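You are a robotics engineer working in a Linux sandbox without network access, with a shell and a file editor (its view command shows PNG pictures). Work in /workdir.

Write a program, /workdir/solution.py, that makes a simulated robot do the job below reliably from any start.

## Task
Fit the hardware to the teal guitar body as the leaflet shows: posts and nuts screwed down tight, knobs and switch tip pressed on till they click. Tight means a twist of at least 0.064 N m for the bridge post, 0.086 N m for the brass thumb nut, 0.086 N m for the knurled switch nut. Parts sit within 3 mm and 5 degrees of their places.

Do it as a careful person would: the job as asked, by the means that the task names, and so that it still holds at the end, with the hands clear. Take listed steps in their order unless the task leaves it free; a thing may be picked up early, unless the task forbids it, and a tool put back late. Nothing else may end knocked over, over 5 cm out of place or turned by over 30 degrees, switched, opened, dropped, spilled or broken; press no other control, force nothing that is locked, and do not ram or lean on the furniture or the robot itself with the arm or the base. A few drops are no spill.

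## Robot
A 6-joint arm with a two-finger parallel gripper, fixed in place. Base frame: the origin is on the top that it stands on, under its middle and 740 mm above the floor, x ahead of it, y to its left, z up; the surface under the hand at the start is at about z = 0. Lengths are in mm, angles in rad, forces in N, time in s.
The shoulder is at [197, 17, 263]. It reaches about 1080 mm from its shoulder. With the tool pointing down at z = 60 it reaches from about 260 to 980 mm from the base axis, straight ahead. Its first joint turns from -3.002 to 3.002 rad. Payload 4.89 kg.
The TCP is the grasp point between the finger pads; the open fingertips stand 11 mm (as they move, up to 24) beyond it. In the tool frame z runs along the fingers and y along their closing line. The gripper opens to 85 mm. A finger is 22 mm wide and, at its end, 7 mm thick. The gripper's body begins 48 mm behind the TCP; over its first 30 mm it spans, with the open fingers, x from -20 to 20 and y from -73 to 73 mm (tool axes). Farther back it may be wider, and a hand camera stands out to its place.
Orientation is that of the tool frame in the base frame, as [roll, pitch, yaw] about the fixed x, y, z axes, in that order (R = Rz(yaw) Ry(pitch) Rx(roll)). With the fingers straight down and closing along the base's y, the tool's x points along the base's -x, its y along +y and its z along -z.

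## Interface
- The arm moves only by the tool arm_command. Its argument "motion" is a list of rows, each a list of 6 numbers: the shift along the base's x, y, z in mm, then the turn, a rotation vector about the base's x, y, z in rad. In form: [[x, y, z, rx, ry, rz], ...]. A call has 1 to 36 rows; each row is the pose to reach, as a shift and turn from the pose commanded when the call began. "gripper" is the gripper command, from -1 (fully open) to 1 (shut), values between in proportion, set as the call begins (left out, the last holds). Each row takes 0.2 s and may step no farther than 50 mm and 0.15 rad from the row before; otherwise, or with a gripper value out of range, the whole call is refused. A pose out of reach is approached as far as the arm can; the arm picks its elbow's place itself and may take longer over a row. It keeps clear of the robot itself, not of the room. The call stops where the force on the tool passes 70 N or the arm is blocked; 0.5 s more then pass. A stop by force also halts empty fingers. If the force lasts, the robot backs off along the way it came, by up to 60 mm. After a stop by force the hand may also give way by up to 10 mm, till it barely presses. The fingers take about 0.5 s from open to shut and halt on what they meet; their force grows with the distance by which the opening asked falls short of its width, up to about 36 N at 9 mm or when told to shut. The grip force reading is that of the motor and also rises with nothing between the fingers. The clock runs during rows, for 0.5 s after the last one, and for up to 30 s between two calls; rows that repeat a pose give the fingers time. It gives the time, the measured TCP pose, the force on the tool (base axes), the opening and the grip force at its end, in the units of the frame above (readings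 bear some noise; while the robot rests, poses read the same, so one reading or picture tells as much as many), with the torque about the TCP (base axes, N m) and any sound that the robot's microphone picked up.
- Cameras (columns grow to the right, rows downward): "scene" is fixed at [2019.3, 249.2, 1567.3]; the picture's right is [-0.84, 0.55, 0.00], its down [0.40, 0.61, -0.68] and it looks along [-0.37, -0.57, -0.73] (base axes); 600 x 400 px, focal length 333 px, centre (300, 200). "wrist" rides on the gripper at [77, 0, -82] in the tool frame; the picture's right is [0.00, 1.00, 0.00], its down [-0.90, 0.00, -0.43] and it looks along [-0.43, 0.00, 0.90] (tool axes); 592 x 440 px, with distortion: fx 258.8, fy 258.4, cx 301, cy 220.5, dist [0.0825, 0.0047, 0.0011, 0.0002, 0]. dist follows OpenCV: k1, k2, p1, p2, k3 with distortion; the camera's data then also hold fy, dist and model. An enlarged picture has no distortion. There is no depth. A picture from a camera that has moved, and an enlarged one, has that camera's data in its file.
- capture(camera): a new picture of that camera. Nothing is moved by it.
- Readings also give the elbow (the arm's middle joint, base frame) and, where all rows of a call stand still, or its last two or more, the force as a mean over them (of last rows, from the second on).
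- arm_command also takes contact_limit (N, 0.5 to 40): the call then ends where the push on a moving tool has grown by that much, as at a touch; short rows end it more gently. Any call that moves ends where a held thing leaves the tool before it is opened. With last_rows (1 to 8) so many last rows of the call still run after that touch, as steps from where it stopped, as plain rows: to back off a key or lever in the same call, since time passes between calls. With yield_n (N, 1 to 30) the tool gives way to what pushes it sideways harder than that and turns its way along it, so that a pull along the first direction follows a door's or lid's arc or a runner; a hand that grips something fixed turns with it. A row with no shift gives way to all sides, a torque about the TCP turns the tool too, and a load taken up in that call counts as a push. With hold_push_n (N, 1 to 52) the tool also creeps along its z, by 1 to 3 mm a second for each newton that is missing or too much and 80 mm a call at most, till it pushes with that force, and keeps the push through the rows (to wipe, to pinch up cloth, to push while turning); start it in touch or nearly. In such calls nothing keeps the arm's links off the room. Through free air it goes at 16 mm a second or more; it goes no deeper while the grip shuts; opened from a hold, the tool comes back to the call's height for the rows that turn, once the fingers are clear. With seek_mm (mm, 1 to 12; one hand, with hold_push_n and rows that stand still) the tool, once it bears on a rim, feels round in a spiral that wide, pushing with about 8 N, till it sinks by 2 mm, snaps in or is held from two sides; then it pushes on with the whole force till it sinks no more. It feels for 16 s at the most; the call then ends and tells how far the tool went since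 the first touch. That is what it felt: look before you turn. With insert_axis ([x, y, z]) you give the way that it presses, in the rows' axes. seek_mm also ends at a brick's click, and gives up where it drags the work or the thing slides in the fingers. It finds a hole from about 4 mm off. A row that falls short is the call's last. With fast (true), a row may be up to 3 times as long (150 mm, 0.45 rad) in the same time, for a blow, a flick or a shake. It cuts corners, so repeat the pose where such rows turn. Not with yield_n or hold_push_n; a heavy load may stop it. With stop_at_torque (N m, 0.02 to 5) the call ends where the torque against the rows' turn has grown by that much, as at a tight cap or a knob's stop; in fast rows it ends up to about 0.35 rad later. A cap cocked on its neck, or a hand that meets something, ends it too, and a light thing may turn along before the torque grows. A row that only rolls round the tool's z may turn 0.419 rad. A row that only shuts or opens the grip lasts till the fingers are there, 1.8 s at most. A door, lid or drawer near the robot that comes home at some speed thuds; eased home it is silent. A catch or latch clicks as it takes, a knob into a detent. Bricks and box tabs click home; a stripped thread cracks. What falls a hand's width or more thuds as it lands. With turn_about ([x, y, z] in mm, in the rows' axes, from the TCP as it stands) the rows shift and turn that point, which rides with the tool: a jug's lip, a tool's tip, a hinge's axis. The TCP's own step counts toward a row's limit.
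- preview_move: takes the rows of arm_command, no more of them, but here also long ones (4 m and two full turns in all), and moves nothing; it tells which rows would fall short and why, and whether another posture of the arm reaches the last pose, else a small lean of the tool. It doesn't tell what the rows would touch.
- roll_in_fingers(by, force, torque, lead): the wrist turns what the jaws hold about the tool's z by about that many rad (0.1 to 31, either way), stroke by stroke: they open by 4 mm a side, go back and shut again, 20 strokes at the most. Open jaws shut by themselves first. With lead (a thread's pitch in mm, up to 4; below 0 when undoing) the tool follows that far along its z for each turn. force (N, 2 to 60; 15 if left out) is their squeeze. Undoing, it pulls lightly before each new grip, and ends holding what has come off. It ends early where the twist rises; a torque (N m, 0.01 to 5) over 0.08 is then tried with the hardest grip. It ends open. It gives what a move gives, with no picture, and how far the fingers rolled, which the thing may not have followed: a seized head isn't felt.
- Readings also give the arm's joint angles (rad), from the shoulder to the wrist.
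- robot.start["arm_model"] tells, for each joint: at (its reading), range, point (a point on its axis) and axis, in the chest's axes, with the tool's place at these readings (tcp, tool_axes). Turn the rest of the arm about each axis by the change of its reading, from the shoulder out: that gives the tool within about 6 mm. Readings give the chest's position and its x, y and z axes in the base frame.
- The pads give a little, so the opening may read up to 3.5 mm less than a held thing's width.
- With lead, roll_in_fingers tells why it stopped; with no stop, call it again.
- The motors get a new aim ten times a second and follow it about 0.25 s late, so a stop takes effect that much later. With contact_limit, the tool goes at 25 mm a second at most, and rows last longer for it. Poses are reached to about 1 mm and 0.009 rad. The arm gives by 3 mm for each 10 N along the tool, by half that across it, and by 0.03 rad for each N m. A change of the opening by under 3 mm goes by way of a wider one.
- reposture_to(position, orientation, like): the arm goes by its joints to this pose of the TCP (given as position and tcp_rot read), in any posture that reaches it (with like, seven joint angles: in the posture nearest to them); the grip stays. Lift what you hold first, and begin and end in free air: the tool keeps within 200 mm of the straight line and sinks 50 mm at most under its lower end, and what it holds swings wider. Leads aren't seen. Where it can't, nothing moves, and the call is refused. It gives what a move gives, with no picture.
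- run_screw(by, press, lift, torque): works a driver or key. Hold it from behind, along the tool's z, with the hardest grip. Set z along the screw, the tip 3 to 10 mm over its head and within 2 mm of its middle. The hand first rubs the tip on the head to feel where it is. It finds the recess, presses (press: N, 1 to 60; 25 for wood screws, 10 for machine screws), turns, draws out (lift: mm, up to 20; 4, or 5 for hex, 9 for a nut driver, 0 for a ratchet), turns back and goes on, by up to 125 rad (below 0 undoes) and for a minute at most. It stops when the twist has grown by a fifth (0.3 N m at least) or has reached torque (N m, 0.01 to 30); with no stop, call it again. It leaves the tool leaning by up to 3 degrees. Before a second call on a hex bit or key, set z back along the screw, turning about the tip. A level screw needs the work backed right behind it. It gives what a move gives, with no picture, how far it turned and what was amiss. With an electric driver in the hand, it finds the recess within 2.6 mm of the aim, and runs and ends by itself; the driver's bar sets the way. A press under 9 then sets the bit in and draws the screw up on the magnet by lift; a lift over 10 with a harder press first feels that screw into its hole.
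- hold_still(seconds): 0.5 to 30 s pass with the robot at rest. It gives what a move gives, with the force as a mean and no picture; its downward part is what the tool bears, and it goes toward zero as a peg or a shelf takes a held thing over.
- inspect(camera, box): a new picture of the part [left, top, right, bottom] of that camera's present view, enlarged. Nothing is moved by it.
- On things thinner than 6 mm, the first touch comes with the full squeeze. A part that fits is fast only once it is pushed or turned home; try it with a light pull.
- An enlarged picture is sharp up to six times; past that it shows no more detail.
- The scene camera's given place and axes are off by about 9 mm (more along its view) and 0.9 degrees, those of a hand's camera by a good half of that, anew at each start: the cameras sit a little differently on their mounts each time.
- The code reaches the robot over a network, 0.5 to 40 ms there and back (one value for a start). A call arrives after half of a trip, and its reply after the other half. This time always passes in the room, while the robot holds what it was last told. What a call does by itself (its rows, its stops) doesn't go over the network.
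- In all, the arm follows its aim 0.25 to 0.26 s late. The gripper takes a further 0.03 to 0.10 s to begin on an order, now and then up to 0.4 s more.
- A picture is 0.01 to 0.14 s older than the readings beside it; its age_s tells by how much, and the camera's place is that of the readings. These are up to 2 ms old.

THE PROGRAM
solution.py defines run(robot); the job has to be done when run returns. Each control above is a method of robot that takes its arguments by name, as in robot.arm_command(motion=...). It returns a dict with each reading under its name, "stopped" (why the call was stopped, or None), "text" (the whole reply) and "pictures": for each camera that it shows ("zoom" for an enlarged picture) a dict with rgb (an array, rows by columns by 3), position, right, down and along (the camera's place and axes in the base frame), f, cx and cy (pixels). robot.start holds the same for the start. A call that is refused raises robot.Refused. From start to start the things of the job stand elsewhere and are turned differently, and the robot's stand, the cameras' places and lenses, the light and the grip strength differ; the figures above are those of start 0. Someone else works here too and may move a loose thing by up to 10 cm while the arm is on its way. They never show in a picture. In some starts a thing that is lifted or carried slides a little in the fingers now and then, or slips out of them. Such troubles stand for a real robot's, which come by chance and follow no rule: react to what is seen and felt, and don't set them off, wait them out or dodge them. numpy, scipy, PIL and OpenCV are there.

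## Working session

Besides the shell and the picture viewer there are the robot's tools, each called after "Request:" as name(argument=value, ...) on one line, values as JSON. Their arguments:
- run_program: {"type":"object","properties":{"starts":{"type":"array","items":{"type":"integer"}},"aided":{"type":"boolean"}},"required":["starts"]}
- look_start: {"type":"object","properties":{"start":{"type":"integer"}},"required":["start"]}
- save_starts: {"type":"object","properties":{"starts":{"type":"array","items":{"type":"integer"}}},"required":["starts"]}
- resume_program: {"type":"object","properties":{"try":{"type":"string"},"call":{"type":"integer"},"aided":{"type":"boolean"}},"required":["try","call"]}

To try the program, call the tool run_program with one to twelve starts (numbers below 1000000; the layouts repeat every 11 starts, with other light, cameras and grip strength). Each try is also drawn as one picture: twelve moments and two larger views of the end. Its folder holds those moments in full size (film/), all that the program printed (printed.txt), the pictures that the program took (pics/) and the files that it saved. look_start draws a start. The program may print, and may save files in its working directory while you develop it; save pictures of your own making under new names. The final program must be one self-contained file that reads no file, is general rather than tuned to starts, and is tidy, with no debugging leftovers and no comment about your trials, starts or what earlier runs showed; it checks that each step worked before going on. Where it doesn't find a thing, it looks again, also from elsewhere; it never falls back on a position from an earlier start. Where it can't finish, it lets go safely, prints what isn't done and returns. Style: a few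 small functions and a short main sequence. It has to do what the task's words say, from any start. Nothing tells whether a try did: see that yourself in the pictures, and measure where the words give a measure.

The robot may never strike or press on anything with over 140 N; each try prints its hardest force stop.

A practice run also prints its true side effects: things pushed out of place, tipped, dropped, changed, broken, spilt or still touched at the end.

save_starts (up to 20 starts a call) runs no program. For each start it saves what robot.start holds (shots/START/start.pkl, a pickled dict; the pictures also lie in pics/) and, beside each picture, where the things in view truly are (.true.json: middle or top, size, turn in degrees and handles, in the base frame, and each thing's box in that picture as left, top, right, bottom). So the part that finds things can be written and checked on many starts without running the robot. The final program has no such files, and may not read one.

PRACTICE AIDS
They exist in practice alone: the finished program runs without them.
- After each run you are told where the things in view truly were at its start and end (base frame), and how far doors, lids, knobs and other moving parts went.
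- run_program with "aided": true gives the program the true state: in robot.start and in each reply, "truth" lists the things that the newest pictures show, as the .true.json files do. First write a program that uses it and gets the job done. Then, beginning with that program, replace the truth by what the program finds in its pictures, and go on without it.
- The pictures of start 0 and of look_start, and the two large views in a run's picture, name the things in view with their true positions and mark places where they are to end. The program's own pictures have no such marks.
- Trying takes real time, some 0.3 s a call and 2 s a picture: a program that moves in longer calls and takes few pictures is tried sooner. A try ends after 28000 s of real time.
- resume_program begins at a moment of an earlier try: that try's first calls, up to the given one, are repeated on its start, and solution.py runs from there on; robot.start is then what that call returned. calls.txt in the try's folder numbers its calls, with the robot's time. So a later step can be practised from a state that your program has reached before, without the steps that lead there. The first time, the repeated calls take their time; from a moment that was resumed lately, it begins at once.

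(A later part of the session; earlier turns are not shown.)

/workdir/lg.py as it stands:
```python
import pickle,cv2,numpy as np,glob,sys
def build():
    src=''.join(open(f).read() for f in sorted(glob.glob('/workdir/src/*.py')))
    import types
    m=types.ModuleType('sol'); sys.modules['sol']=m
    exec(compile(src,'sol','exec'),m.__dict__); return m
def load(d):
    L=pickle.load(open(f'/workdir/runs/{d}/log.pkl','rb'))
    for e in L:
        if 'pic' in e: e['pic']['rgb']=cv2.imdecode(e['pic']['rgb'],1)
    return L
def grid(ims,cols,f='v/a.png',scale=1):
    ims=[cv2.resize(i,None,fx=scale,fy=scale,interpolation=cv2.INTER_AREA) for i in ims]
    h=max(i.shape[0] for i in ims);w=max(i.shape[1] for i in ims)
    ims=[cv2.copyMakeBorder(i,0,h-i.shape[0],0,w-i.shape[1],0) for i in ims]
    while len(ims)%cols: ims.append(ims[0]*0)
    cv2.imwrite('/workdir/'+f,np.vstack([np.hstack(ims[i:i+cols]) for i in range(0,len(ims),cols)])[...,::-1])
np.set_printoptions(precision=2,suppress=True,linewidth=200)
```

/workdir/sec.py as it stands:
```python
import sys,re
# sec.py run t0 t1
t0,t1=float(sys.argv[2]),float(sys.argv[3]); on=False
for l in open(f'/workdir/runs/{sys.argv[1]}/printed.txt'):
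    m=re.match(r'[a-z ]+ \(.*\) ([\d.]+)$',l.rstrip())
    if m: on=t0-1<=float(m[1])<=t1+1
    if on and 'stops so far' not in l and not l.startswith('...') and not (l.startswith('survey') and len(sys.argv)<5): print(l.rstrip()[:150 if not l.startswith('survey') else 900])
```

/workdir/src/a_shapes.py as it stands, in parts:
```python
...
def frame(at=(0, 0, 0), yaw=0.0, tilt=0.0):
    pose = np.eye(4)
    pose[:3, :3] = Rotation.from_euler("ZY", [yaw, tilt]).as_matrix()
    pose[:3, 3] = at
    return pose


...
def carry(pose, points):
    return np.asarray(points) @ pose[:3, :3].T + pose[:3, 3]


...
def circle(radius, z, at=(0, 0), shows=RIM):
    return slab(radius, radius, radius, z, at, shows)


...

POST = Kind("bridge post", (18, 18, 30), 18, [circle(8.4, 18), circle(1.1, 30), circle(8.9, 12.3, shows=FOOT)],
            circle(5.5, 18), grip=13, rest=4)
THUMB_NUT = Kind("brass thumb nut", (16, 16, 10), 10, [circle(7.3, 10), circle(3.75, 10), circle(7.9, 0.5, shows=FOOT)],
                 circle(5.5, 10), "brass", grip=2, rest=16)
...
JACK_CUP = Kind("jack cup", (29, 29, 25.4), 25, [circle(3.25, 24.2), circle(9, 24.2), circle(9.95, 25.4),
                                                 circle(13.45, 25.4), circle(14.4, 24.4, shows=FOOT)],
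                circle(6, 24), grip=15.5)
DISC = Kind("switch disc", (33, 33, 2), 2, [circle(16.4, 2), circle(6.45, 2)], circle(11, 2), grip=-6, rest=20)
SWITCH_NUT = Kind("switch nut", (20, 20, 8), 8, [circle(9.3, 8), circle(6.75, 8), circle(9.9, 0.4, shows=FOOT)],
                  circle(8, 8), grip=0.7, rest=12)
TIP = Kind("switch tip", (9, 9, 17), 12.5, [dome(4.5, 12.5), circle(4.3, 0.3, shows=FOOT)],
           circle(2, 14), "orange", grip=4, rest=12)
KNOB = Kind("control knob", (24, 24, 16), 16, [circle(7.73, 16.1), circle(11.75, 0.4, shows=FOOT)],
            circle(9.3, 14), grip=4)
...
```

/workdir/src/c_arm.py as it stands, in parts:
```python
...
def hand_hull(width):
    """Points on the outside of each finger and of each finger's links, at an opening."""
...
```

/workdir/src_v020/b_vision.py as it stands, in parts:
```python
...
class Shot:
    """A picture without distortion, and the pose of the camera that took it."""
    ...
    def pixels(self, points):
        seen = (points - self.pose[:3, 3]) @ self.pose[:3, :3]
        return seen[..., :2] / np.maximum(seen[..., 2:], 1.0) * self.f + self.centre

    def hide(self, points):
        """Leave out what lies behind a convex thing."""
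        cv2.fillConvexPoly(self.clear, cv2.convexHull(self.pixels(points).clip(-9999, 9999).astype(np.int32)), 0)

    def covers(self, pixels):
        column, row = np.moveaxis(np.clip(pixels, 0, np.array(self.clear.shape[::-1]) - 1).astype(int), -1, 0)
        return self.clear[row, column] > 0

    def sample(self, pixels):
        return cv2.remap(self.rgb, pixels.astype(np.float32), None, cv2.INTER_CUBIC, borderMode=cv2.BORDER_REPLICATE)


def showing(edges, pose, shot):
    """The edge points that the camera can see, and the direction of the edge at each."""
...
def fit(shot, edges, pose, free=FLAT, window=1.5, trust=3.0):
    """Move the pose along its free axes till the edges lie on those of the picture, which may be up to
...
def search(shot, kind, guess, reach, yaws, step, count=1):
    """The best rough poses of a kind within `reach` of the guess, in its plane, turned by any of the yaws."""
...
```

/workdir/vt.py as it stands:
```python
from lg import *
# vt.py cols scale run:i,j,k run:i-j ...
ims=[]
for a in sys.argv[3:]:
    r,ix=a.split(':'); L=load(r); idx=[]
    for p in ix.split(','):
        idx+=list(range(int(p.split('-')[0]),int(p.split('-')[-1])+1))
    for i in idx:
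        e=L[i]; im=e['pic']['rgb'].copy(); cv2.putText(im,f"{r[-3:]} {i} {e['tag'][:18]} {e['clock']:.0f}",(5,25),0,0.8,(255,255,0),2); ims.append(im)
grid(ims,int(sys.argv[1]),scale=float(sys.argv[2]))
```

View /workdir/v/a.png

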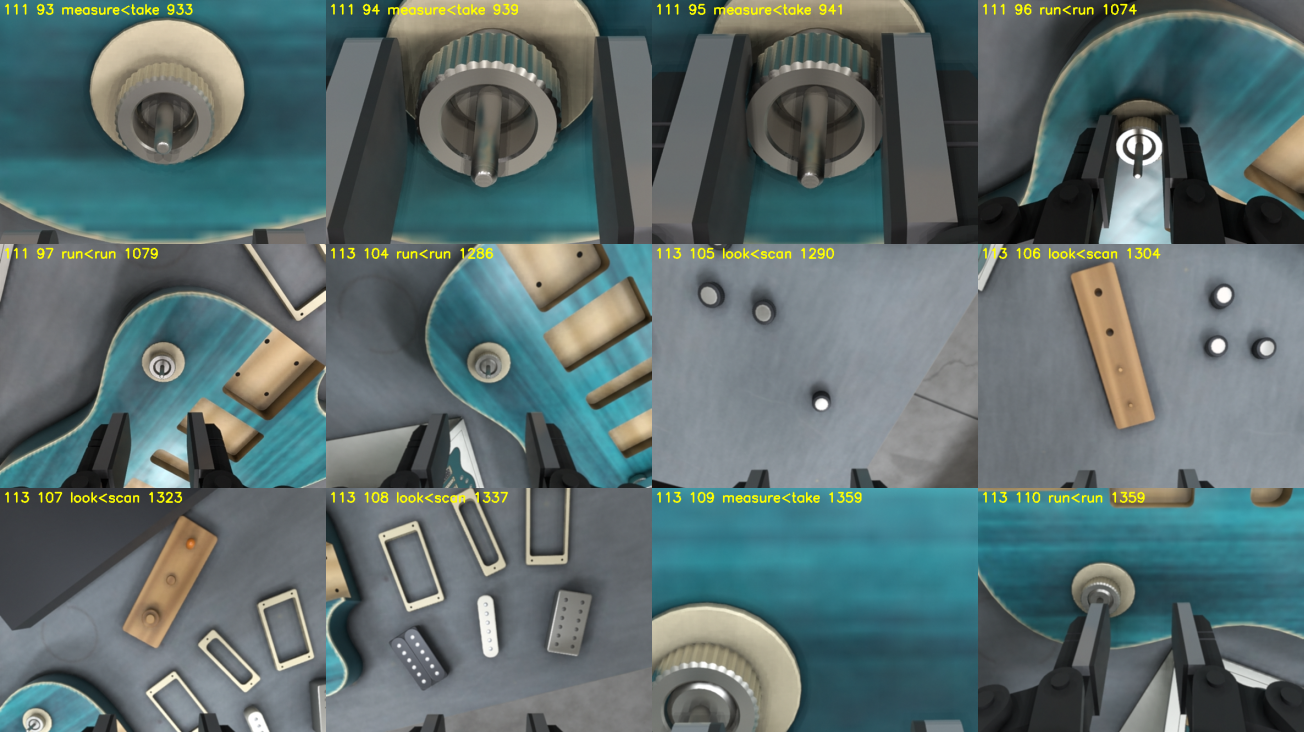

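```bash
cd /workdir && for s in 110 111 112 113 114 115 116 117 118 119 120; do grep -v "stops so" runs/021_start$s/printed.txt | awk -v s=$s '/^[a-z ]+ \(.*\) [0-9.]+$/{p=$0} /TROUBLE it is not (where|home)|fingers met/{print s, p, "|", pp, "|", prev, "|", substr($0,9,22)} {pp=prev; prev=$0}' | sed 's/  */ /g' | cut -c1-190; done
```

```text
111 brass thumb nut (-46, -41) 652.4 | measure 53 [ 0.05 -0.56 0. ] -0.0 0.99 | >> 663.1 the forearm leant on something, up to 21 N | the fingers met someth
111 brass thumb nut (-46, -41) 668.0 | measure 60 [ 0.29 -0.19 0. ] -0.0 0.98 | >> 736.2 the forearm leant on something, up to 20 N | the fingers met someth
112 wide pickup ring (160, 0) 1340.4 | grip 0 40.0 yaw 180 tilt -0.0 [ 0. 0. 23.21] clear 94 | measure 139 [-12.58 -4.97 0. ] -6.9 0.09 | it is not where it was
112 wide pickup ring (160, 0) 1413.0 | grip 0 40.0 yaw 180 tilt -0.0 [ 0. 0. 23.21] clear 85 | measure 149 [-11.6 -12.4 0. ] 10.16 0.21 | it is not where it was
112 switch tip (186, 80) 1480.9 | pressed [ 2.63 -1.35 55.29] 0.13 [16.1 -1.95 17.83] [-0.06, -0.26, -0.04] 9.0 | measure 163 [-4.1 0.24 0. ] -0.0 0.67 | it is not home
113 saddle bridge (0, 0) 785.7 | sunk [-0.25 0.07 48.24] -0.27 [ 1.19 -0.08 -0.08] [0.06, -0.05, 0.0] 13.0 | measure 64 [0.22 0.46 0. ] -0.84 0.45 | it is not where it was
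113 switch nut (186, 80) 1090.1 | rolled 5.341 [ 2.99 -1.2 43.87] the twist at the wrist rose to the torque asked for | measure 102 [1.42 3.39 0. ] 0.0 0.68 | it is not home
113 switch nut (186, 80) 1286.3 | grip 0 40.0 yaw 180 tilt -0.0 [ 0. 0. 24.86] clear 23 | measure 109 [-11.96 11.96 0. ] -0.0 0.29 | it is not where it was
114 bridge post (0, 37) 55.1 | grip 0 5.1 yaw 75 tilt 0.4 [ 0.65 2.42 39.59] clear 1 | measure 17 [-0.07 1.4 0. ] -0.0 0.67 | the fingers met someth
114 bridge post (0, 37) 154.5 | grip 0 0.0 yaw -90 tilt -0.0 [ 0. 0. 37.22] clear 113 | measure 24 [1.53 0.12 0. ] -0.0 0.16 | it is not where it was
114 bridge post (0, -37) 226.4 | grip 9 7.2 yaw 90 tilt 0.6 [ 0. 6.8 39.2] clear 101 | measure 31 [ 1.36 -1.7 0. ] -0.0 0.28 | it is not where it was
114 bridge post (0, -37) 293.3 | grip 0 0.0 yaw -90 tilt -0.0 [ 0. 0. 37.22] clear 113 | measure 38 [2.07 0.3 0. ] -0.0 0.18 | it is not where it was
114 brass thumb nut (-46, -41) 661.1 | sunk [-0.13 -0.97 64.74] -0.01 [ 2.1 0.5 -0.3] [0.02, -0.04, 0.03] 16.2 stopped in row 3: the force on the tool | measure 67 [0.12 1.8 0. ] 0.0 0.4 | i
114 saddle bridge (0, 0) 1004.3 | sunk [-1.52 -1.01 47.64] -0.11 [ 0.14 0.17 -0.49] [0.0, 0.03, 0.05] 12.8 | measure 102 [-3.48 -1.09 0. ] -0.01 0.58 | it is not home
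114 saddle bridge (0, 0) 1048.1 | grip 0 40.0 yaw -90 tilt -0.0 [ 0. 0. 26.3] clear 78 | measure 112 [-10.52 -9.62 0. ] 2.02 0.09 | it is not where it was
114 silver pickup (50, 0) 1525.7 | grip 0 0.3 yaw -72 tilt -0.0 [ 0. 0. 34.3] clear 155 | measure 140 [-11.18 12.2 0. ] -6.62 0.02 | it is not where it was
115 brass thumb nut (-46, -41) 654.7 | sunk [ 0.21 0.33 64.44] 0.15 [-1.19 1.23 5.09] [0.1, 0.03, 0.0] 15.2 | measure 58 [-0.52 0.07 0. ] -0.0 0.39 | it is not where it was
115 switch disc (186, 80) 1054.5 | grip 0 40.0 yaw 180 tilt -0.0 [ 0. 0. 17.33] clear 136 | measure 109 [ 4.81 -2.72 0. ] -0.0 0.08 | it is not where it was
115 control knob (65, -82) 1908.0 | grip 0 40.0 yaw 180 tilt -0.0 [ 0. 0. 27.98] clear 177 | measure 230 [10.37 -2.96 0. ] -0.0 0.18 | it is not where it was
115 control knob (65, -82) 1963.3 | grip 0 40.0 yaw 180 tilt -0.0 [ 0. 0. 27.98] clear 177 | measure 239 [ 9.78 -3.96 0. ] -0.0 0.15 | it is not where it was
117 switch tip (186, 80) 1319.5 | grip 9 9.3 yaw -15 tilt 0.75 [ 8.21 -2.2 29.26] clear 163 | measure 141 [0.77 0.92 0. ] -0.0 0.48 | it is not where it was
117 control knob (65, -82) 1507.6 | grip 0 40.0 yaw 180 tilt -0.0 [ 0. 0. 27.98] clear 23 | measure 169 [-9.4 3.97 0. ] -0.0 0.05 | it is not where it was
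117 control knob (65, -82) 1517.2 | grip 0 40.0 yaw 180 tilt -0.0 [ 0. 0. 27.98] clear 23 | measure 176 [-10.28 3.44 0. ] -0.0 0.07 | it is not where it was
118 switch tip (186, 80) 1298.8 | measure 131 [-0.52 0. 0. ] -0.0 1.0 | measure 132 [-0.09 -0.3 0. ] -0.0 0.47 | it is not where it was
119 silver pickup (50, 0) 1067.3 | measure 90 [ 0.57 -0.37 0. ] -0.13 0.76 | measure 91 [0.1 2.16 0. ] -10.39 0.09 | it is not where it was
120 switch nut (186, 80) 852.6 | grip 4 7.7 yaw -30 tilt 0.6 [ 5.86 -3.38 26.85] clear 112 | measure 77 [1.09 1.48 0. ] -0.0 0.4 | it is not where it was
120 switch nut (186, 80) 912.5 | grip 2 7.5 yaw -15 tilt 0.6 [ 6.53 -1.75 26.85] clear 131 | measure 84 [0.31 1.58 0. ] -0.0 0.3 | it is not where it was
```

```bash
cd /workdir && python sec.py 021_start114 55 226 | head -30; python vt.py 5 0.5 021_start113:64 021_start114:17,18,19,24,31,67,68,69 021_start115:57,58 021_start117:141 021_start118:132 021_start120:77,84
```

```text
bridge post (0, 37) 55.1
  missing []
  grip 0 5.1 yaw 75 tilt 0.4 [ 0.65  2.42 39.59] clear 1
  measure 17 [-0.07  1.4   0.  ] -0.0 0.67
TROUBLE the fingers met something on their way down
bridge post (0, 37) 154.5
  missing ['bridge post', 'switch nut', 'control knob', 'post holder']
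  grip 0 0.0 yaw -90 tilt -0.0 [ 0.    0.   37.22] clear 113
  measure 24 [1.53 0.12 0.  ] -0.0 0.16
TROUBLE it is not where it was expected
bridge post (0, -37) 226.4
  missing ['bridge post', 'switch nut', 'control knob', 'post holder']
  grip 9 7.2 yaw 90 tilt 0.6 [ 0.   6.8 39.2] clear 101
  measure 31 [ 1.36 -1.7   0.  ] -0.0 0.28
TROUBLE it is not where it was expected
```

View /workdir/v/a.png

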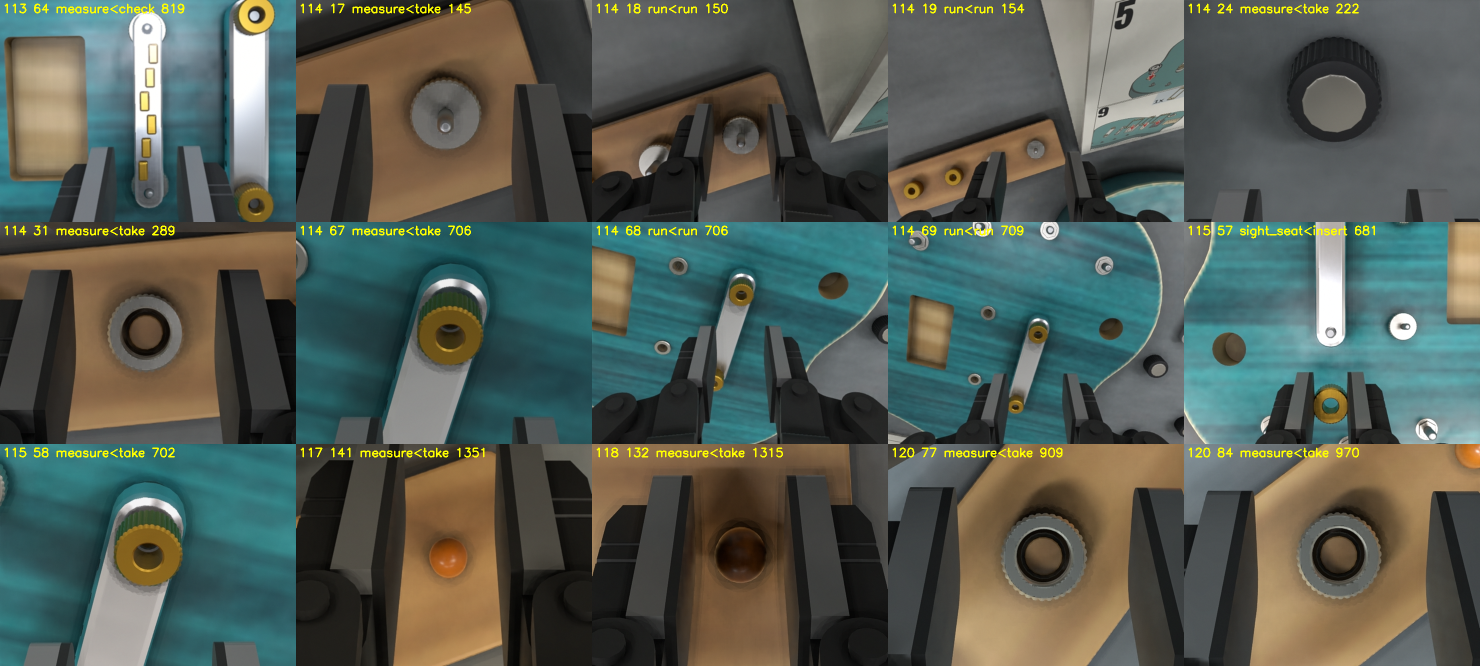

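```bash
cd /workdir && cat > mkset.py <<'E'
from lg import *
import re
out=[]
for d in sorted(glob.glob(f'runs/{sys.argv[1]}_*')):
    r=d.split('/')[-1]; L=pickle.load(open(d+'/log.pkl','rb')); part=None; n=0
    for l in open(d+'/printed.txt'):
        m=re.match(r'([a-z ]+) \((.*)\) ([\d.]+)$',l.rstrip())
        if m: part=m[1]; at=m[2]; n=0; cost=0; continue
        m=re.match(r'  grip \d+ ([\d.]+) yaw',l)
        if m: cost=float(m[1])
        m=re.match(r'  measure (\d+) \[(.*)\] (\S+) (\S+)',l)
        if m and cost<39:
            e=dict(L[int(m[1])]); e.update(run=r,idx=int(m[1]),kind=part,n=n,d=np.array(m[2].split(),float),dyaw=float(m[3]),share=float(m[4]),at=at); n+=1; out.append(e)
pickle.dump(out,open(f'set{sys.argv[1]}.pkl','wb'))
from collections import defaultdict
S=defaultdict(list)
for e in out: S[e['kind'],e['n'] if 'take' in e['tag'] else 9].append(e['share'])
for k in dict.fromkeys(k for k,_ in S):
    print(f'{k:18}',' | '.join(f"{n}: "+' '.join(f'{x*100:.0f}' for x in sorted(S[k,n])[:3])+f' m{np.median(S[k,n])*100:.0f}' for n in (0,1,2,3,4,5,9) if (k,n) in S))
E
python mkset.py 021
python - <<'E'
import pickle,numpy as np
np.set_printoptions(precision=2,suppress=True,linewidth=200)
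C=pickle.load(open('/workdir/runs/021_start114/cmd.pkl','rb'))
for c in C:
    if 144<c['clock']<156: print(c['clock'],c['goal'][:3,3],c['pose'][:3,3],c['force'],c['stopped'],c['opt'],c['width'])
C=pickle.load(open('/workdir/runs/021_start115/cmd.pkl','rb'))
for c in C:
    if 1035<c['clock']<1056: print(c['clock'],c['goal'][:3,3],c['pose'][:3,3],c['force'],(c['stopped'] or '')[:30],c['opt'],c['width'])
E
```

```text
bridge post        0: 16 18 28 m72 | 1: 69 77 78 m83 | 2: 70 73 74 m84 | 3: 57 60 64 m64 | 4: 75 77 79 m79 | 5: 77 77 78 m78 | 9: 59 63 63 m69
tailpiece          0: 83 84 93 m96 | 1: 70 74 76 m83 | 2: 65 66 68 m80 | 9: 81 83 84 m89
brass thumb nut    0: 52 63 72 m80 | 1: 63 75 85 m90 | 2: 59 80 84 m89 | 3: 39 40 71 m71 | 4: 93 93 95 m93 | 5: 91 92 94 m92 | 9: 55 60 61 m65
jack cup           0: 79 86 87 m88 | 1: 86 86 87 m93 | 2: 81 82 84 m91 | 9: 84 88 90 m92
saddle bridge      0: 52 67 70 m72 | 1: 51 68 71 m83 | 2: 56 64 67 m74 | 9: 45 58 59 m65
switch disc        0: 80 81 82 m85 | 1: 58 62 62 m70 | 2: 62 65 69 m75 | 9: 81 85 91 m93
switch nut         0: 30 40 51 m67 | 1: 52 68 86 m94 | 2: 51 62 66 m76 | 3: 68 69 70 m74 | 4: 84 84 86 m91 | 5: 86 87 87 m90 | 9: 57 60 62 m68
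silver pickup      0: 2 66 68 m74 | 1: 9 65 66 m70 | 2: 63 72 72 m73 | 9: 64 65 65 m65
slim white pickup  0: 80 83 84 m86 | 1: 80 81 82 m86 | 2: 79 81 82 m86 | 9: 80 81 82 m86
black pickup       0: 91 91 93 m96 | 1: 84 85 87 m92 | 2: 86 86 86 m92 | 9: 84 87 88 m90
wide pickup ring   0: 84 86 89 m97 | 1: 93 94 94 m99 | 2: 82 85 88 m95 | 9: 65 67 67 m73
slim pickup ring   0: 86 87 87 m94 | 1: 93 94 95 m98 | 2: 75 88 90 m92 | 9: 60 66 67 m73
switch tip         0: 48 77 86 m97 | 1: 47 53 89 m92 | 2: 65 66 86 m87 | 9: 67 69 77 m83
control knob       0: 79 80 82 m89 | 1: 66 66 68 m80 | 2: 61 61 64 m78 | 9: 58 59 59 m78
144.8 [646.87  57.15  99.59] [646.6  54.3  98.8] [ 0.08  0.09 -0.38] None {} 25.1
146.2 [646.8   58.55  63.29] [646.9  59.6  61.7] [ 0.41  0.14 -0.52] None {} 25.1
147.5 [646.8   58.55  61.59] [646.5  57.3  61.9] [-0.07 -0.04 -0.04] None {} 25.1
149.6 [646.8   58.55  39.59] [647.5  56.6  42.3] [0.3 0.  0.4] stopped in row 7: the force on the tool changed by as much as was asked; the commanded pose now lies on the row's line, as far along as the tool got {'contact_limit': 8} 25.1
151.2 [647.5  56.6  42.3] [647.5  56.6  42.3] [-0.05  0.04  0.38] None {'gripper': 0.2447058823529411} 32.5
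154.5 [647.5  56.6 150. ] [646.8  55.8 149.9] [-0.25  0.18  0.47] None {} 32.5
1035.2 [ 201.99 -135.81   54.47] [ 201.7 -136.6   54.1] [ 0.17 -0.06 -0.09]  {} 39.8
1036.6 [ 201.99 -135.81   52.77] [ 202.1 -135.7   53.2] [ 0.31  0.29 -0.04]  {} 39.8
1038.3 [ 201.99 -135.81   39.77] [ 202.5 -135.6   39.2] [-0.21 -0.33  0.  ]  {'contact_limit': 8} 39.8
1039.9 [ 202.16 -135.74   39.58] [ 202.6 -135.6   39.2] [-0.06 -0.24  0.2 ]  {'gripper': 1.0} 32.4
1041.9 [ 202.16 -135.74   69.58] [ 202.8 -135.1   68.7] [0.23 0.39 0.1 ]  {} 32.4
1044.9 [ 261.4  -294.41  127.56] [ 262.  -294.   126.9] [-0.23  0.02 -0.09]  {} 32.4
1048.3 [ 234.31 -294.33   98.5 ] [ 232.6 -295.    97.9] [-0.27 -0.23 -0.57]  {} 2.4
1049.2 [ 234.31 -294.33   77.2 ] [ 233.3 -294.8   94.6] [ 0.  -0.2  0.1] stopped in row 2: the force on {} 2.4
1050.6 [ 233.3 -294.8   94.6] [ 233.2 -294.7   94.5] [-0.01  0.22  0.01]  {'gripper': 1.0} 2.4
1052.2 [ 233.3 -294.8   94.6] [ 233.2 -294.7   94.5] [-0.1  -0.09  0.02]  {'gripper': 0.05882352941176472} 40.2
1054.5 [ 233.3 -294.8  150.1] [ 233.4 -295.   149.2] [0.35 0.27 0.17]  {} 40.2
```

```bash
cd /workdir && cat > slips.py <<'E'
from lg import *
ims=[]
for d in sorted(glob.glob(f'runs/{sys.argv[1]}_*')):
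    r=d.split('/')[-1]; C=pickle.load(open(d+'/cmd.pkl','rb')); L=None
    for i,c in enumerate(C):
        if c['stopped'] and 'left the tool' in c['stopped']:
            L=L or load(r)
            print(r,c['clock'],'from',c['aim'][:3,3],'to',c['goal'][:3,3],'stopped at',c['pose'][:3,3],c['width'])
            es=[(k,e) for k,e in enumerate(L) if e['clock']>=c['clock']-0.01][:4]
            for k,e in (es[1],es[3]):
                im=e['pic']['rgb'].copy(); cv2.putText(im,f"{r[-3:]} {k} {e['clock']:.0f}",(5,25),0,0.8,(255,255,0),2); ims.append(im)
grid(ims,4,scale=0.55)
E
python slips.py 021
```

```text
021_start110 276.6 from [ 146.73 -725.69   41.26] to [ 146.73 -725.69   71.26] stopped at [ 146.6 -725.9   71.1] 0.1
021_start110 869.1 from [ 465.9 -814.7   70.1] to [ 387.6  -655.39  150.  ] stopped at [ 451.5 -781.5  151.3] 0.2
021_start115 1588.4 from [308.1  -23.74  25.17] to [308.1  -23.74  55.17] stopped at [308.2 -23.9  56.9] 0.1
021_start115 1650.0 from [ 332.4 -320.   117.9] to [ 308.84 -319.92   88.36] stopped at [ 308.9 -318.9   88.1] 0.0
021_start115 1830.1 from [ 260.4 -791.4   57.6] to [ 396.43 -461.69  123.76] stopped at [ 383.4 -541.   150. ] 0.0
021_start116 142.2 from [ 242.4 -711.    41.1] to [ 242.4 -711.    71.1] stopped at [ 241.9 -711.4   71. ] 0.2
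021_start116 1098.8 from [ 387.24 -684.63   26.3 ] to [ 387.24 -684.63   56.3 ] stopped at [ 387.2 -684.9   56.5] 0.0
021_start117 1129.1 from [ 432.16 -172.34   34.4 ] to [ 432.16 -172.34   64.4 ] stopped at [ 432.2 -172.5   64.3] 0.0
```

View /workdir/v/a.png

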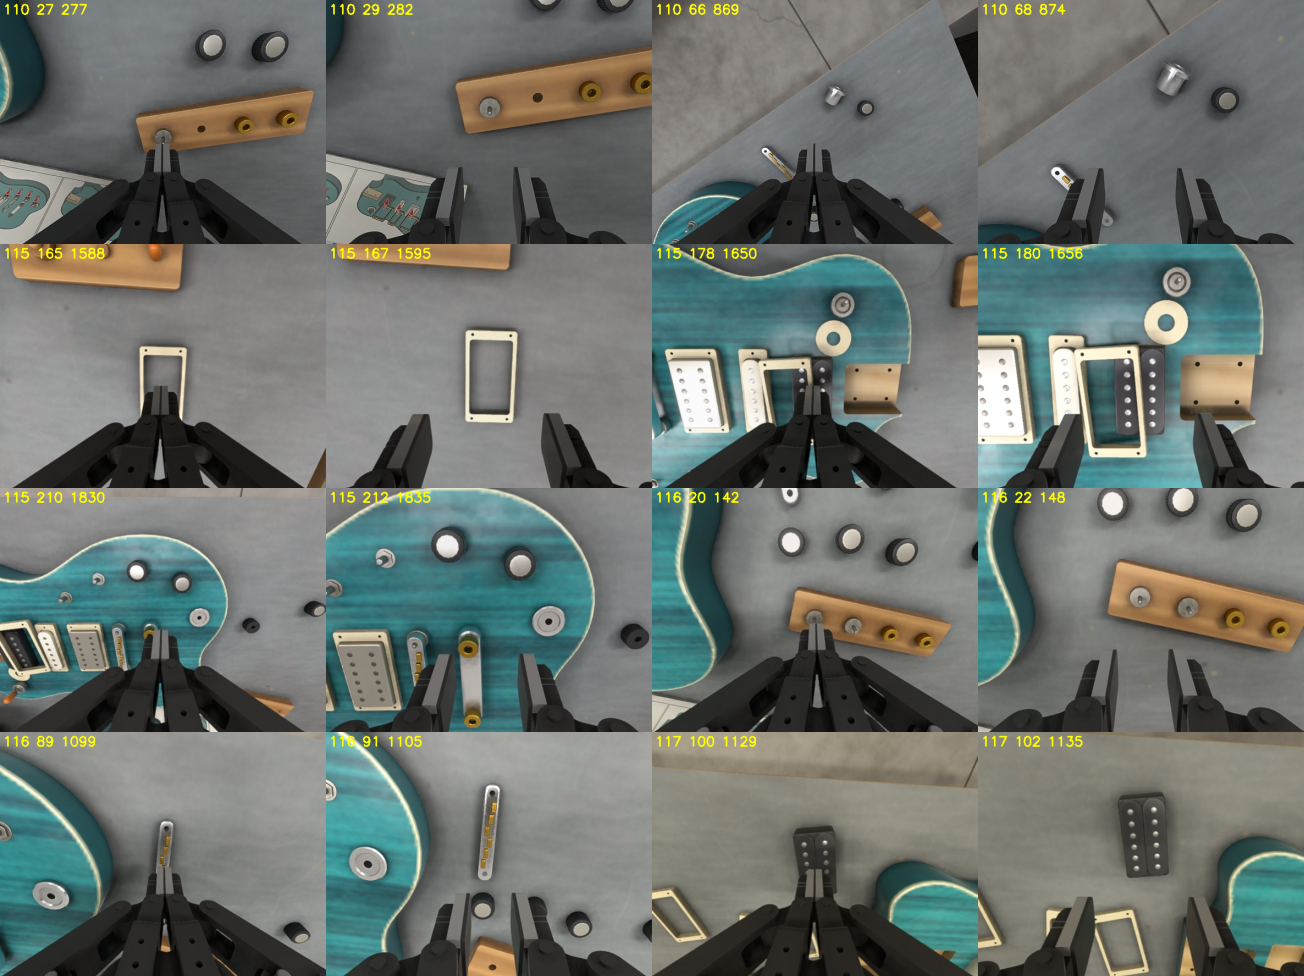

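```bash
cd /workdir && for s in 110 111 112 113 114 115 116 117 118 119 120; do grep -v "stops so" runs/021_start$s/printed.txt | awk -v s=$s '/^[a-z ]+ \(.*\) [0-9.]+$/{p=$1" "$2" "$NF} /in hand/{ih=$0; sub(/.*\] \[/,"[",ih)} /SLID best/{print s, p, "|", ih, "|", $0}' | sed 's/  */ /g; s/-\?0\. /0 /g; s/-\?0\. \?\]/0]/g' | cut -c1-150; done; for x in "110 1376" "114 1627" "114 1968.9" "116 1104.9" "118 1225.9" "120 55.3" "112 1480.9"; do set -- $x; echo $x; python sec.py 021_start$1 $2 $2 | grep -E "body|above|sunk|felt|measure" | tail -5 | cut -c1-100; done
```

```text
112 switch tip 1480.9 | [-2.61 -0.45 0 0 0 0 ] 0.22 9.0 | SLID best [-0.94 0 4.16 0 0.18 0 ] 0.8
112 control knob 1685.8 | [-0.3 0.11 0 0 0 0 ] 0.75 24.1 | SLID best [-0.81 0 1.13 0 -0.02 0 ] 0.96
113 saddle bridge 785.7 | [ 0.18 -0.16 0 0 0 0 ] 0.44 13.0 | SLID best [-1.34 0 -7.94 0 0.03 0 ] 0.58
113 switch disc 1005.9 | [-0.02 -0.01 0 0 0 0 ] 0.55 31.7 | SLID best [ 0.74 0 -2. 0 -0.02 0 ] 0.86
114 tailpiece (-46, 366.1 | [-0.33 0.08 0 0 0 0 ] 0.66 19.1 | SLID best [-0.53 0 -1.35 0 0.02 0 ] 0.93
114 slim pickup 1738.1 | [ 0.8 0.13 0 0 0 0 ] 0.45 26.3 | SLID best [ 1.15 0 -1.89 0 0.02 0 ] 0.77
115 switch disc 1027.7 | [-0.01 0.05 0 0 0 0 ] 0.58 32.4 | SLID best [ 0.14 0 -1.35 0 -0.11 0 ] 0.74
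115 black pickup 1468.7 | [ 0.16 -0.63 0 0 0 0 ] 0.19 38.0 | SLID best [ 0.09 0 -3.6 0 -0.01 0 ] 0.95
115 control knob 1727.1 | [ 2.24 -0.1 0 0 0 0 ] 0.55 23.0 | SLID best [-0.21 0 4.29 0 -0.02 0 ] 0.99
116 brass thumb 671.7 | [ 1.16 -0.02 0 0 0 0 ] 0.75 15.3 | SLID best [-0.29 0 2.48 0 -0.01 0 ] 0.91
116 saddle bridge 1104.9 | [-1.01 -0.15 0 0 0 0 ] 0.62 12.7 | SLID best [-2.22 0 -0.6 0 -0.04 0 ] 0.7
116 control knob 1684.8 | [ 0.24 -0.21 0 0 0 0 ] 0.68 23.2 | SLID best [-0.48 0 1.31 0 -0.03 0 ] 0.96
117 tailpiece (-46, 384.1 | [-0.44 -0.05 0 0 0 0 ] 0.57 18.8 | SLID best [-0.04 0 -1.46 0 0 0 ] 0.9
119 switch disc 810.1 | [0.05 0 0 0 0 0 ] 0.6 32.7 | SLID best [-0.01 0 -0.28 0 -0.05 0 ] 0.78
119 control knob 1548.1 | [ 0.36 -0.1 0 0 0 0 ] 0.83 23.6 | SLID best [-0.37 0 1.28 0 -0.02 0 ] 0.96
120 wide pickup 1136.5 | [ 0.04 -0.01 0 0 0 0.01] 0.41 46.4 | SLID best [-4.34 0 -0.05 0 0.01 0 ] 0.76
120 control knob 1485.1 | [ 0.31 -0.09 0 0 0 0 ] 0.75 23.1 | SLID best [-0.48 0 1.28 0 -0.03 0 ] 0.97
110 1376
   above [-0.75 -0.   43.75] -0.21 [-0.13  0.05 -1.58] [0.0, 0.0, -0.05] 38.0
   sunk [-0.25  0.44 40.75] -0.21 [-0.5  0.1 -2.2] [0.02, 0.03, 0.01] 38.0 stopped in row 6: the for
   >> 1412.4 stopped in row 4: it sank and bears again, or is held from two sides; the commanded pos
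   felt [ 0.19 -0.44 32.55] -0.09 [-0.94 -0.08  5.18] [-0.01, 0.01, 0.0] 38.0 stopped in row 4: it s
  measure 119 [ 0.5  -0.76  0.  ] -0.01 0.65
114 1627
   above [ 1.08 -1.6  44.43] -0.0 [ 0.06  0.05 -0.21] [0.02, 0.0, 0.04] 18.1
   sunk [ 1.33 -1.13 41.84] -0.12 [0.6 0.2 1.3] [-0.03, 0.02, -0.02] 18.1 stopped in row 8: the forc
   >> 1660.8 stopped in row 4: it sank and bears again, or is held from two sides; the commanded pos
   felt [-1.06  0.37 32.14] 1.37 [0.19 0.08 5.65] [0.01, -0.01, -0.02] 18.1 stopped in row 4: it san
  measure 161 [-0.89  0.2   0.  ] 1.29 0.82
114 1968.9
   above [ 0.31  1.51 58.73] -0.23 [ 0.1  -0.34 -0.23] [-0.01, -0.03, 0.01] 23.1
   sunk [ 0.1   2.7  55.73] -0.23 [0.1 1.1 0.8] [0.02, 0.02, -0.02] 23.1 stopped in row 8: the force
   >> 2002.2 stopped in row 4: it sank and bears again, or is held from two sides; the commanded pos
   felt [ 0.48  0.15 44.94] -0.23 [-0.06  0.14  6.85] [-0.02, 0.01, 0.02] 23.1 stopped in row 4: it 
  measure 223 [0.57 0.34 0.  ] -0.0 0.71
116 1104.9
   above [-0.26 -0.51 64.85] 0.14 [0.32 0.01 0.52] [-0.01, 0.05, 0.02] 12.7
   sunk [-0.18 -0.14 63.05] 0.15 [-0.4  0.7 -0.5] [0.0, 0.0, -0.02] 12.7 stopped in row 6: the force
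   >> 1195.5 stopped in row 4: it sank and bears again, or is held from two sides; the commanded pos
   felt [-2.33 -0.44 51.05] -0.01 [0.06 0.62 6.09] [-0.02, 0.0, -0.03] 12.7 stopped in row 4: it san
  measure 103 [ 0.65 -0.28  0.  ] -0.24 0.66
118 1225.9
   above [ 0.15  0.72 56.78] -0.06 [ 0.24 -0.05  0.02] [0.02, -0.01, 0.0] 26.4
   sunk [ 1.03  0.39 48.17] -0.05 [0.2 0.2 2.3] [-0.06, -0.02, 0.02] 26.4 stopped in row 12: the for
   >> 1264.5 stopped in row 4: it sank and bears again, or is held from two sides; the commanded pos
   felt [-0.43  0.73 40.61] -0.7 [-0.33 -0.47  7.22] [0.02, 0.01, 0.0] 26.4 stopped in row 4: it san
  measure 123 [-0.8   0.89  0.  ] -0.7 0.86
120 55.3
   above [ 0.26 -0.47 45.77] 0.13 [ 0.15 -0.03 -0.45] [-0.01, -0.02, 0.02] 17.9
   sunk [ 0.24 -1.97 43.87] 0.13 [-0.5 -0.3  0.8] [0.04, 0.04, 0.01] 17.9 stopped in row 4: the forc
   >> 158.6 stopped in row 4: it sank and bears again, or is held from two sides; the commanded pose
   felt [ 0.06  0.64 36.77] 0.13 [-0.35  1.31  7.42] [0.0, 0.0, 0.0] 17.6 stopped in row 4: it sank 
  measure 23 [-0.26  0.32  0.  ] -0.0 0.79
112 1480.9
   above [-0.42 -0.44 72.45] 0.03 [-0.5   0.99  7.06] [0.02, 0.03, 0.0] 9.0
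   sunk [ 0.48 -1.47 72.05] 0.12 [ 0.3 -0.2  5.4] [-0.02, 0.05, 0.0] 9.0 stopped in row 5: the force
   >> 1552.6 stopped in row 4: it sank and bears again, or is held from two sides; the commanded pos
   felt [ 4.61 -1.87 56.18] 0.06 [0.63 0.36 5.76] [0.04, 0.04, 0.0] 9.0 stopped in row 4: it sank an
  measure 163 [-4.1   0.24  0.  ] -0.0 0.67
```

```bash
cd /workdir && for s in 110 111 112 113 114 115 116 117 118 119 120; do echo -n "$s: "; grep -v "stops so" runs/021_start$s/printed.txt | awk '/^(control knob|switch tip)/{printf " | %s", substr($1,1,1)} /heard/{printf " %s",$NF} /pressed/{gsub(/[\[\]]/," "); printf " z%.0f",$4} END{print ""}'; done; grep -h "heard" runs/021_*/printed.txt | awk '{print $4,$5,$6}' | sort | uniq -c
```

```text
110:  | s snap z58 z52 | c snap z45 z39 | c snap z45 z38 pop | c snap z45 z39 | c snap z45 z39
111:  | s snap z59 z53 | c snap z45 z45 | c snap z45 z43 pop | c snap z46 z46 | c snap z45 z41 pop
112:  | s z56 z55 | s | c snap z46 z46 | c snap z45 z43 pop | c snap z45 z42 pop | c snap z45 z45
113:  | s | s | c snap z45 z39 | c snap z45 z40 | c snap z45 z40 | c snap z45 z44
114:  | s | s | c snap z45 z41 pop | c snap z45 z41 | c snap z45 z39 | c snap z45 z38
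115:  | s snap z59 z53 | c snap z46 z46 pop | c snap z45 z45 | c thud | c snap z45 z45 | c | c
116:  | s snap z58 z52 | c snap z46 z39 pop | c snap z45 z38 pop | c snap z45 z38 pop | c snap z45 z38
117:  | s | s | c snap z45 z45 | c snap z45 z40 | c snap z45 z44 | c | c
118:  | s | s snap z58 z52 | c snap z45 z39 | c snap z45 z38 pop | c snap z45 z38 pop | c snap z44 z38 pop
119:  | s snap z59 z53 | c snap z45 z41 pop | c snap z45 z45 pop | c snap z45 z41 pop | c snap z46 z46
120:  | s | s | c snap z44 z42 | c snap z46 z46 | c snap z45 z42 | c snap z45 z45
     16 pop  
     48 snap  
      1 thud  
```

```bash
cd /workdir && cat > rad.py <<'E'
from lg import *
S=build(); from sol import *
D=pickle.load(open('set021.pkl','rb'))
K={k.name:k for k in (POST,THUMB_NUT,SWITCH_NUT,KNOB,JACK_CUP,DISC)}
def shot_of(e):
    p=dict(e['pic']); p['rgb']=cv2.imdecode(p['rgb'],1); s=Shot(p,e['hand']@e['mount'])
    for pts in hand_hull(e['width']): s.hide(carry(e['hand'],pts))
    return s
panels=[]
for name,k in K.items():
    rows=[]
    for e in D:
        if e['kind']!=name or e['share']<0.29: continue
        s=shot_of(e); g=frame(e['point']-(0,0,k.face)); rough,_=search(s,k,g,4,[0],0.3)[0]; pose,sh=fit(s,k.edges,rough,k.free)
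        r=np.arange(0,17.5,0.05); a=np.radians(np.arange(0,360,3))
        P=np.stack([np.outer(np.cos(a),r),np.outer(np.sin(a),r),np.full((len(a),len(r)),k.size[2] if k is JACK_CUP else k.face)],-1)
        px=s.pixels(carry(pose,P)); v=s.sample(px); gr=norm(v[:,2:]-v[:,:-2],axis=2); c=s.covers(px)[:,1:-1]
        m=np.array([np.median(gr[c[:,j],j]) if c[:,j].any() else 0 for j in range(gr.shape[1])])
        rows.append((0 if e['n'] in(0,3) and 'take' in e['tag'] else 1 if 'take' in e['tag'] else 2,np.sqrt(m/m.max())))
    rows=np.array([m for _,m in sorted(rows,key=lambda x:x[0])])
    im=cv2.resize((rows*255).astype(np.uint8),(348*4,130),interpolation=cv2.INTER_NEAREST); im=cv2.cvtColor(im,cv2.COLOR_GRAY2BGR)
    im=cv2.copyMakeBorder(im,0,16,0,0,0)
    for x in range(18): cv2.line(im,(x*80-2,128),(x*80-2,136),(0,255,255)); cv2.putText(im,str(x),(x*80+2,143),0,0.4,(0,255,255))
    cv2.putText(im,name,(5,14),0,0.5,(0,0,255)); panels.append(im)
    mm=rows.mean(0); print(name,[(round((j+1)*0.05,2),round(mm[j],2)) for j in range(1,len(mm)-1) if mm[j]>mm[j-1] and mm[j]>=mm[j+1] and mm[j]>0.4])
cv2.imwrite('v/a.png',np.vstack(panels))
E
python rad.py | sed 's/np.float[0-9]*//g'
```

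```text
bridge post [(2.05, (0.5)), (8.4, (0.98))]
brass thumb nut [(3.25, (0.53)), (3.8, (0.94)), (7.3, (0.92))]
switch nut [(6.35, (0.59)), (6.8, (0.91)), (9.35, (0.88))]
control knob [(7.85, (0.95))]
jack cup [(9.95, (0.75)), (13.45, (0.92))]
switch disc [(5.4, (0.46)), (6.45, (0.92)), (16.1, (0.62)), (16.45, (0.81))]
```

View /workdir/v/a.png

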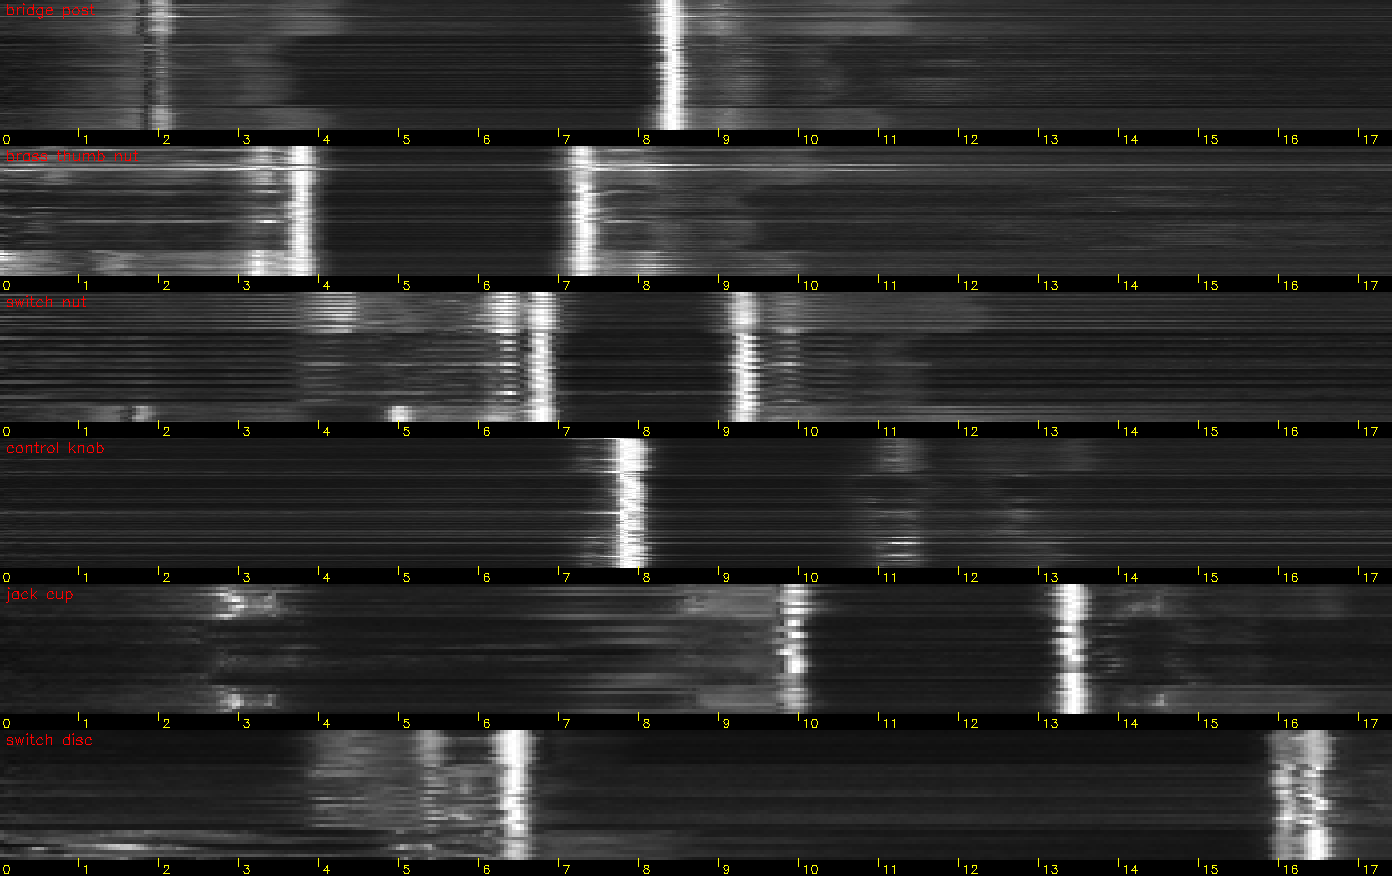

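```bash
cd /workdir && sed -i 's/circle(7.73, 16.1), circle(11.75/circle(7.85, 16.1), circle(11.75/; s/\[circle(8.4, 18), circle(1.1, 30)/[circle(8.4, 18), circle(1.1, 30)/' src/a_shapes.py && cat >> lg.py <<'E'
def shot_of(e):
    from sol import Shot,hand_hull,carry
    p=dict(e['pic'])
    if p['rgb'].ndim!=3: p['rgb']=cv2.imdecode(p['rgb'],1)
    s=Shot(p,e['hand']@e['mount']); s.raw=p['rgb']
    for pts in hand_hull(e['width']): s.hide(carry(e['hand'],pts))
    return s
def overlay(s,edges,pose,txt='',col=(255,0,255)):
    from sol import showing,carry
    im=s.raw.copy(); pts,_=showing(edges,pose,s)
    for u,v in s.pixels(carry(pose,pts)): cv2.circle(im,(int(round(u*8)),int(round(v*8))),10,col,-1,cv2.LINE_AA,3)
    cv2.putText(im,txt,(5,25),0,0.8,(255,255,0),2); return im
E
cat > ms.py <<'E'
from lg import *
S=build(); from sol import *
D=pickle.load(open('set021.pkl','rb'))
K={k.name:k for k in (POST,THUMB_NUT,SWITCH_NUT,KNOB,JACK_CUP,DISC,TIP)}
ims=[]
for e in D:
    if e['kind'] not in K or e['share']>0.6 or e['share']<0.29: continue
    k=K[e['kind']]; s=shot_of(e); g=frame(e['point']-(0,0,k.face)); reach=(e['span']-5-1.35*k.size[0])/2.5
    rough,sc=search(s,k,g,reach,[0],0.3)[0]; p0,s0=fit(s,k.edges,rough,k.free)
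    p1,s1=max((fit(s,k.edges,rough@frame((x,y,0)),k.free,0.8) for x,y in product((-1,0,1),repeat=2)),key=lambda f:f[1])
    print(e['run'][-3:],e['idx'],k.name,e['n'],round(sc,2),(inv(g)@rough)[:2,3],(inv(g)@p0)[:2,3],round(s0,2),(inv(g)@p1)[:2,3],round(s1,2))
    if s0<0.56: ims.append(overlay(s,k.edges,p1,f"{e['run'][-3:]} {e['idx']} {s1:.2f}")[70:370,120:470])
grid(ims,4,scale=0.95)
E
python ms.py
```

```text
110 111 switch nut 6 0.54 [0.3 0.6] [0.28 0.59] 0.6 [0.28 0.59] 0.6
110 156 switch tip 1 0.75 [-0.3  0.3] [-0.16  0.29] 0.53 [-1.11 -0.2 ] 0.8
111 31 bridge post 3 0.65 [-0.9  0. ] [-0.71 -0.16] 0.56 [-0.71 -0.16] 0.56
112 46 brass thumb nut 3 0.59 [0. 0.] [-0.1  -0.05] 0.61 [-0.09 -0.05] 0.61
112 80 switch nut 0 0.64 [0.3 0.6] [0.32 0.54] 0.6 [0.33 0.55] 0.6
114 67 brass thumb nut 3 0.67 [ 1.8 -0.9] [1.71 0.34] 0.4 [ 1.72 -0.79] 0.62
114 130 switch nut 0 0.74 [0.  0.3] [-0.06  0.17] 0.51 [-0.06  0.17] 0.52
114 131 switch nut 1 0.74 [ 0.  -0.3] [ 0.05 -0.43] 0.52 [ 0.05 -0.43] 0.52
114 132 switch nut 2 0.7 [ 0.  -0.3] [-0.02 -0.29] 0.53 [-0.02 -0.29] 0.53
115 31 bridge post 3 0.7 [-0.3 -0.3] [-0.14 -0.29] 0.6 [-0.14 -0.3 ] 0.61
115 53 brass thumb nut 0 0.64 [0.  0.9] [0.34 1.04] 0.52 [0.32 1.05] 0.53
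115 55 brass thumb nut 2 0.55 [0. 0.] [-0.11 -0.08] 0.59 [-0.12 -0.1 ] 0.59
115 58 brass thumb nut 3 0.7 [-0.6  0. ] [ 0.53 -0.02] 0.43 [-0.55 -0.17] 0.61
115 95 switch disc 1 0.83 [-0.3  0. ] [-0.22 -0.13] 0.58 [-0.22 -0.13] 0.59
116 40 bridge post 3 0.67 [0.6 0.3] [0.59 0.4 ] 0.58 [0.59 0.4 ] 0.58
116 186 control knob 3 0.86 [-0.9 -0.6] [-0.69 -0.4 ] 0.87 [-0.69 -0.41] 0.88
116 193 control knob 3 0.86 [-0.9  0.3] [-0.73  0.22] 0.9 [-0.73  0.22] 0.91
117 141 switch tip 0 0.72 [0.6 0.9] [0.77 0.92] 0.48 [0.77 0.92] 0.48
118 132 switch tip 1 0.73 [-0.3 -0.3] [-0.09 -0.3 ] 0.47 [ 0.41 -1.11] 0.73
118 159 control knob 3 0.83 [-0.6 -1.2] [-0.45 -0.8 ] 0.87 [-0.45 -0.81] 0.88
119 43 brass thumb nut 3 0.66 [0.  0.3] [-0.    0.41] 0.61 [-0.   0.4] 0.63
119 89 switch nut 6 0.55 [ 0.3 -0.6] [ 0.37 -0.55] 0.59 [ 0.37 -0.55] 0.59
120 77 switch nut 0 0.65 [1.2 1.8] [1.09 1.48] 0.4 [1.1  1.48] 0.42
120 84 switch nut 0 0.65 [0.3 1.8] [0.31 1.58] 0.3 [0.64 1.76] 0.48
```

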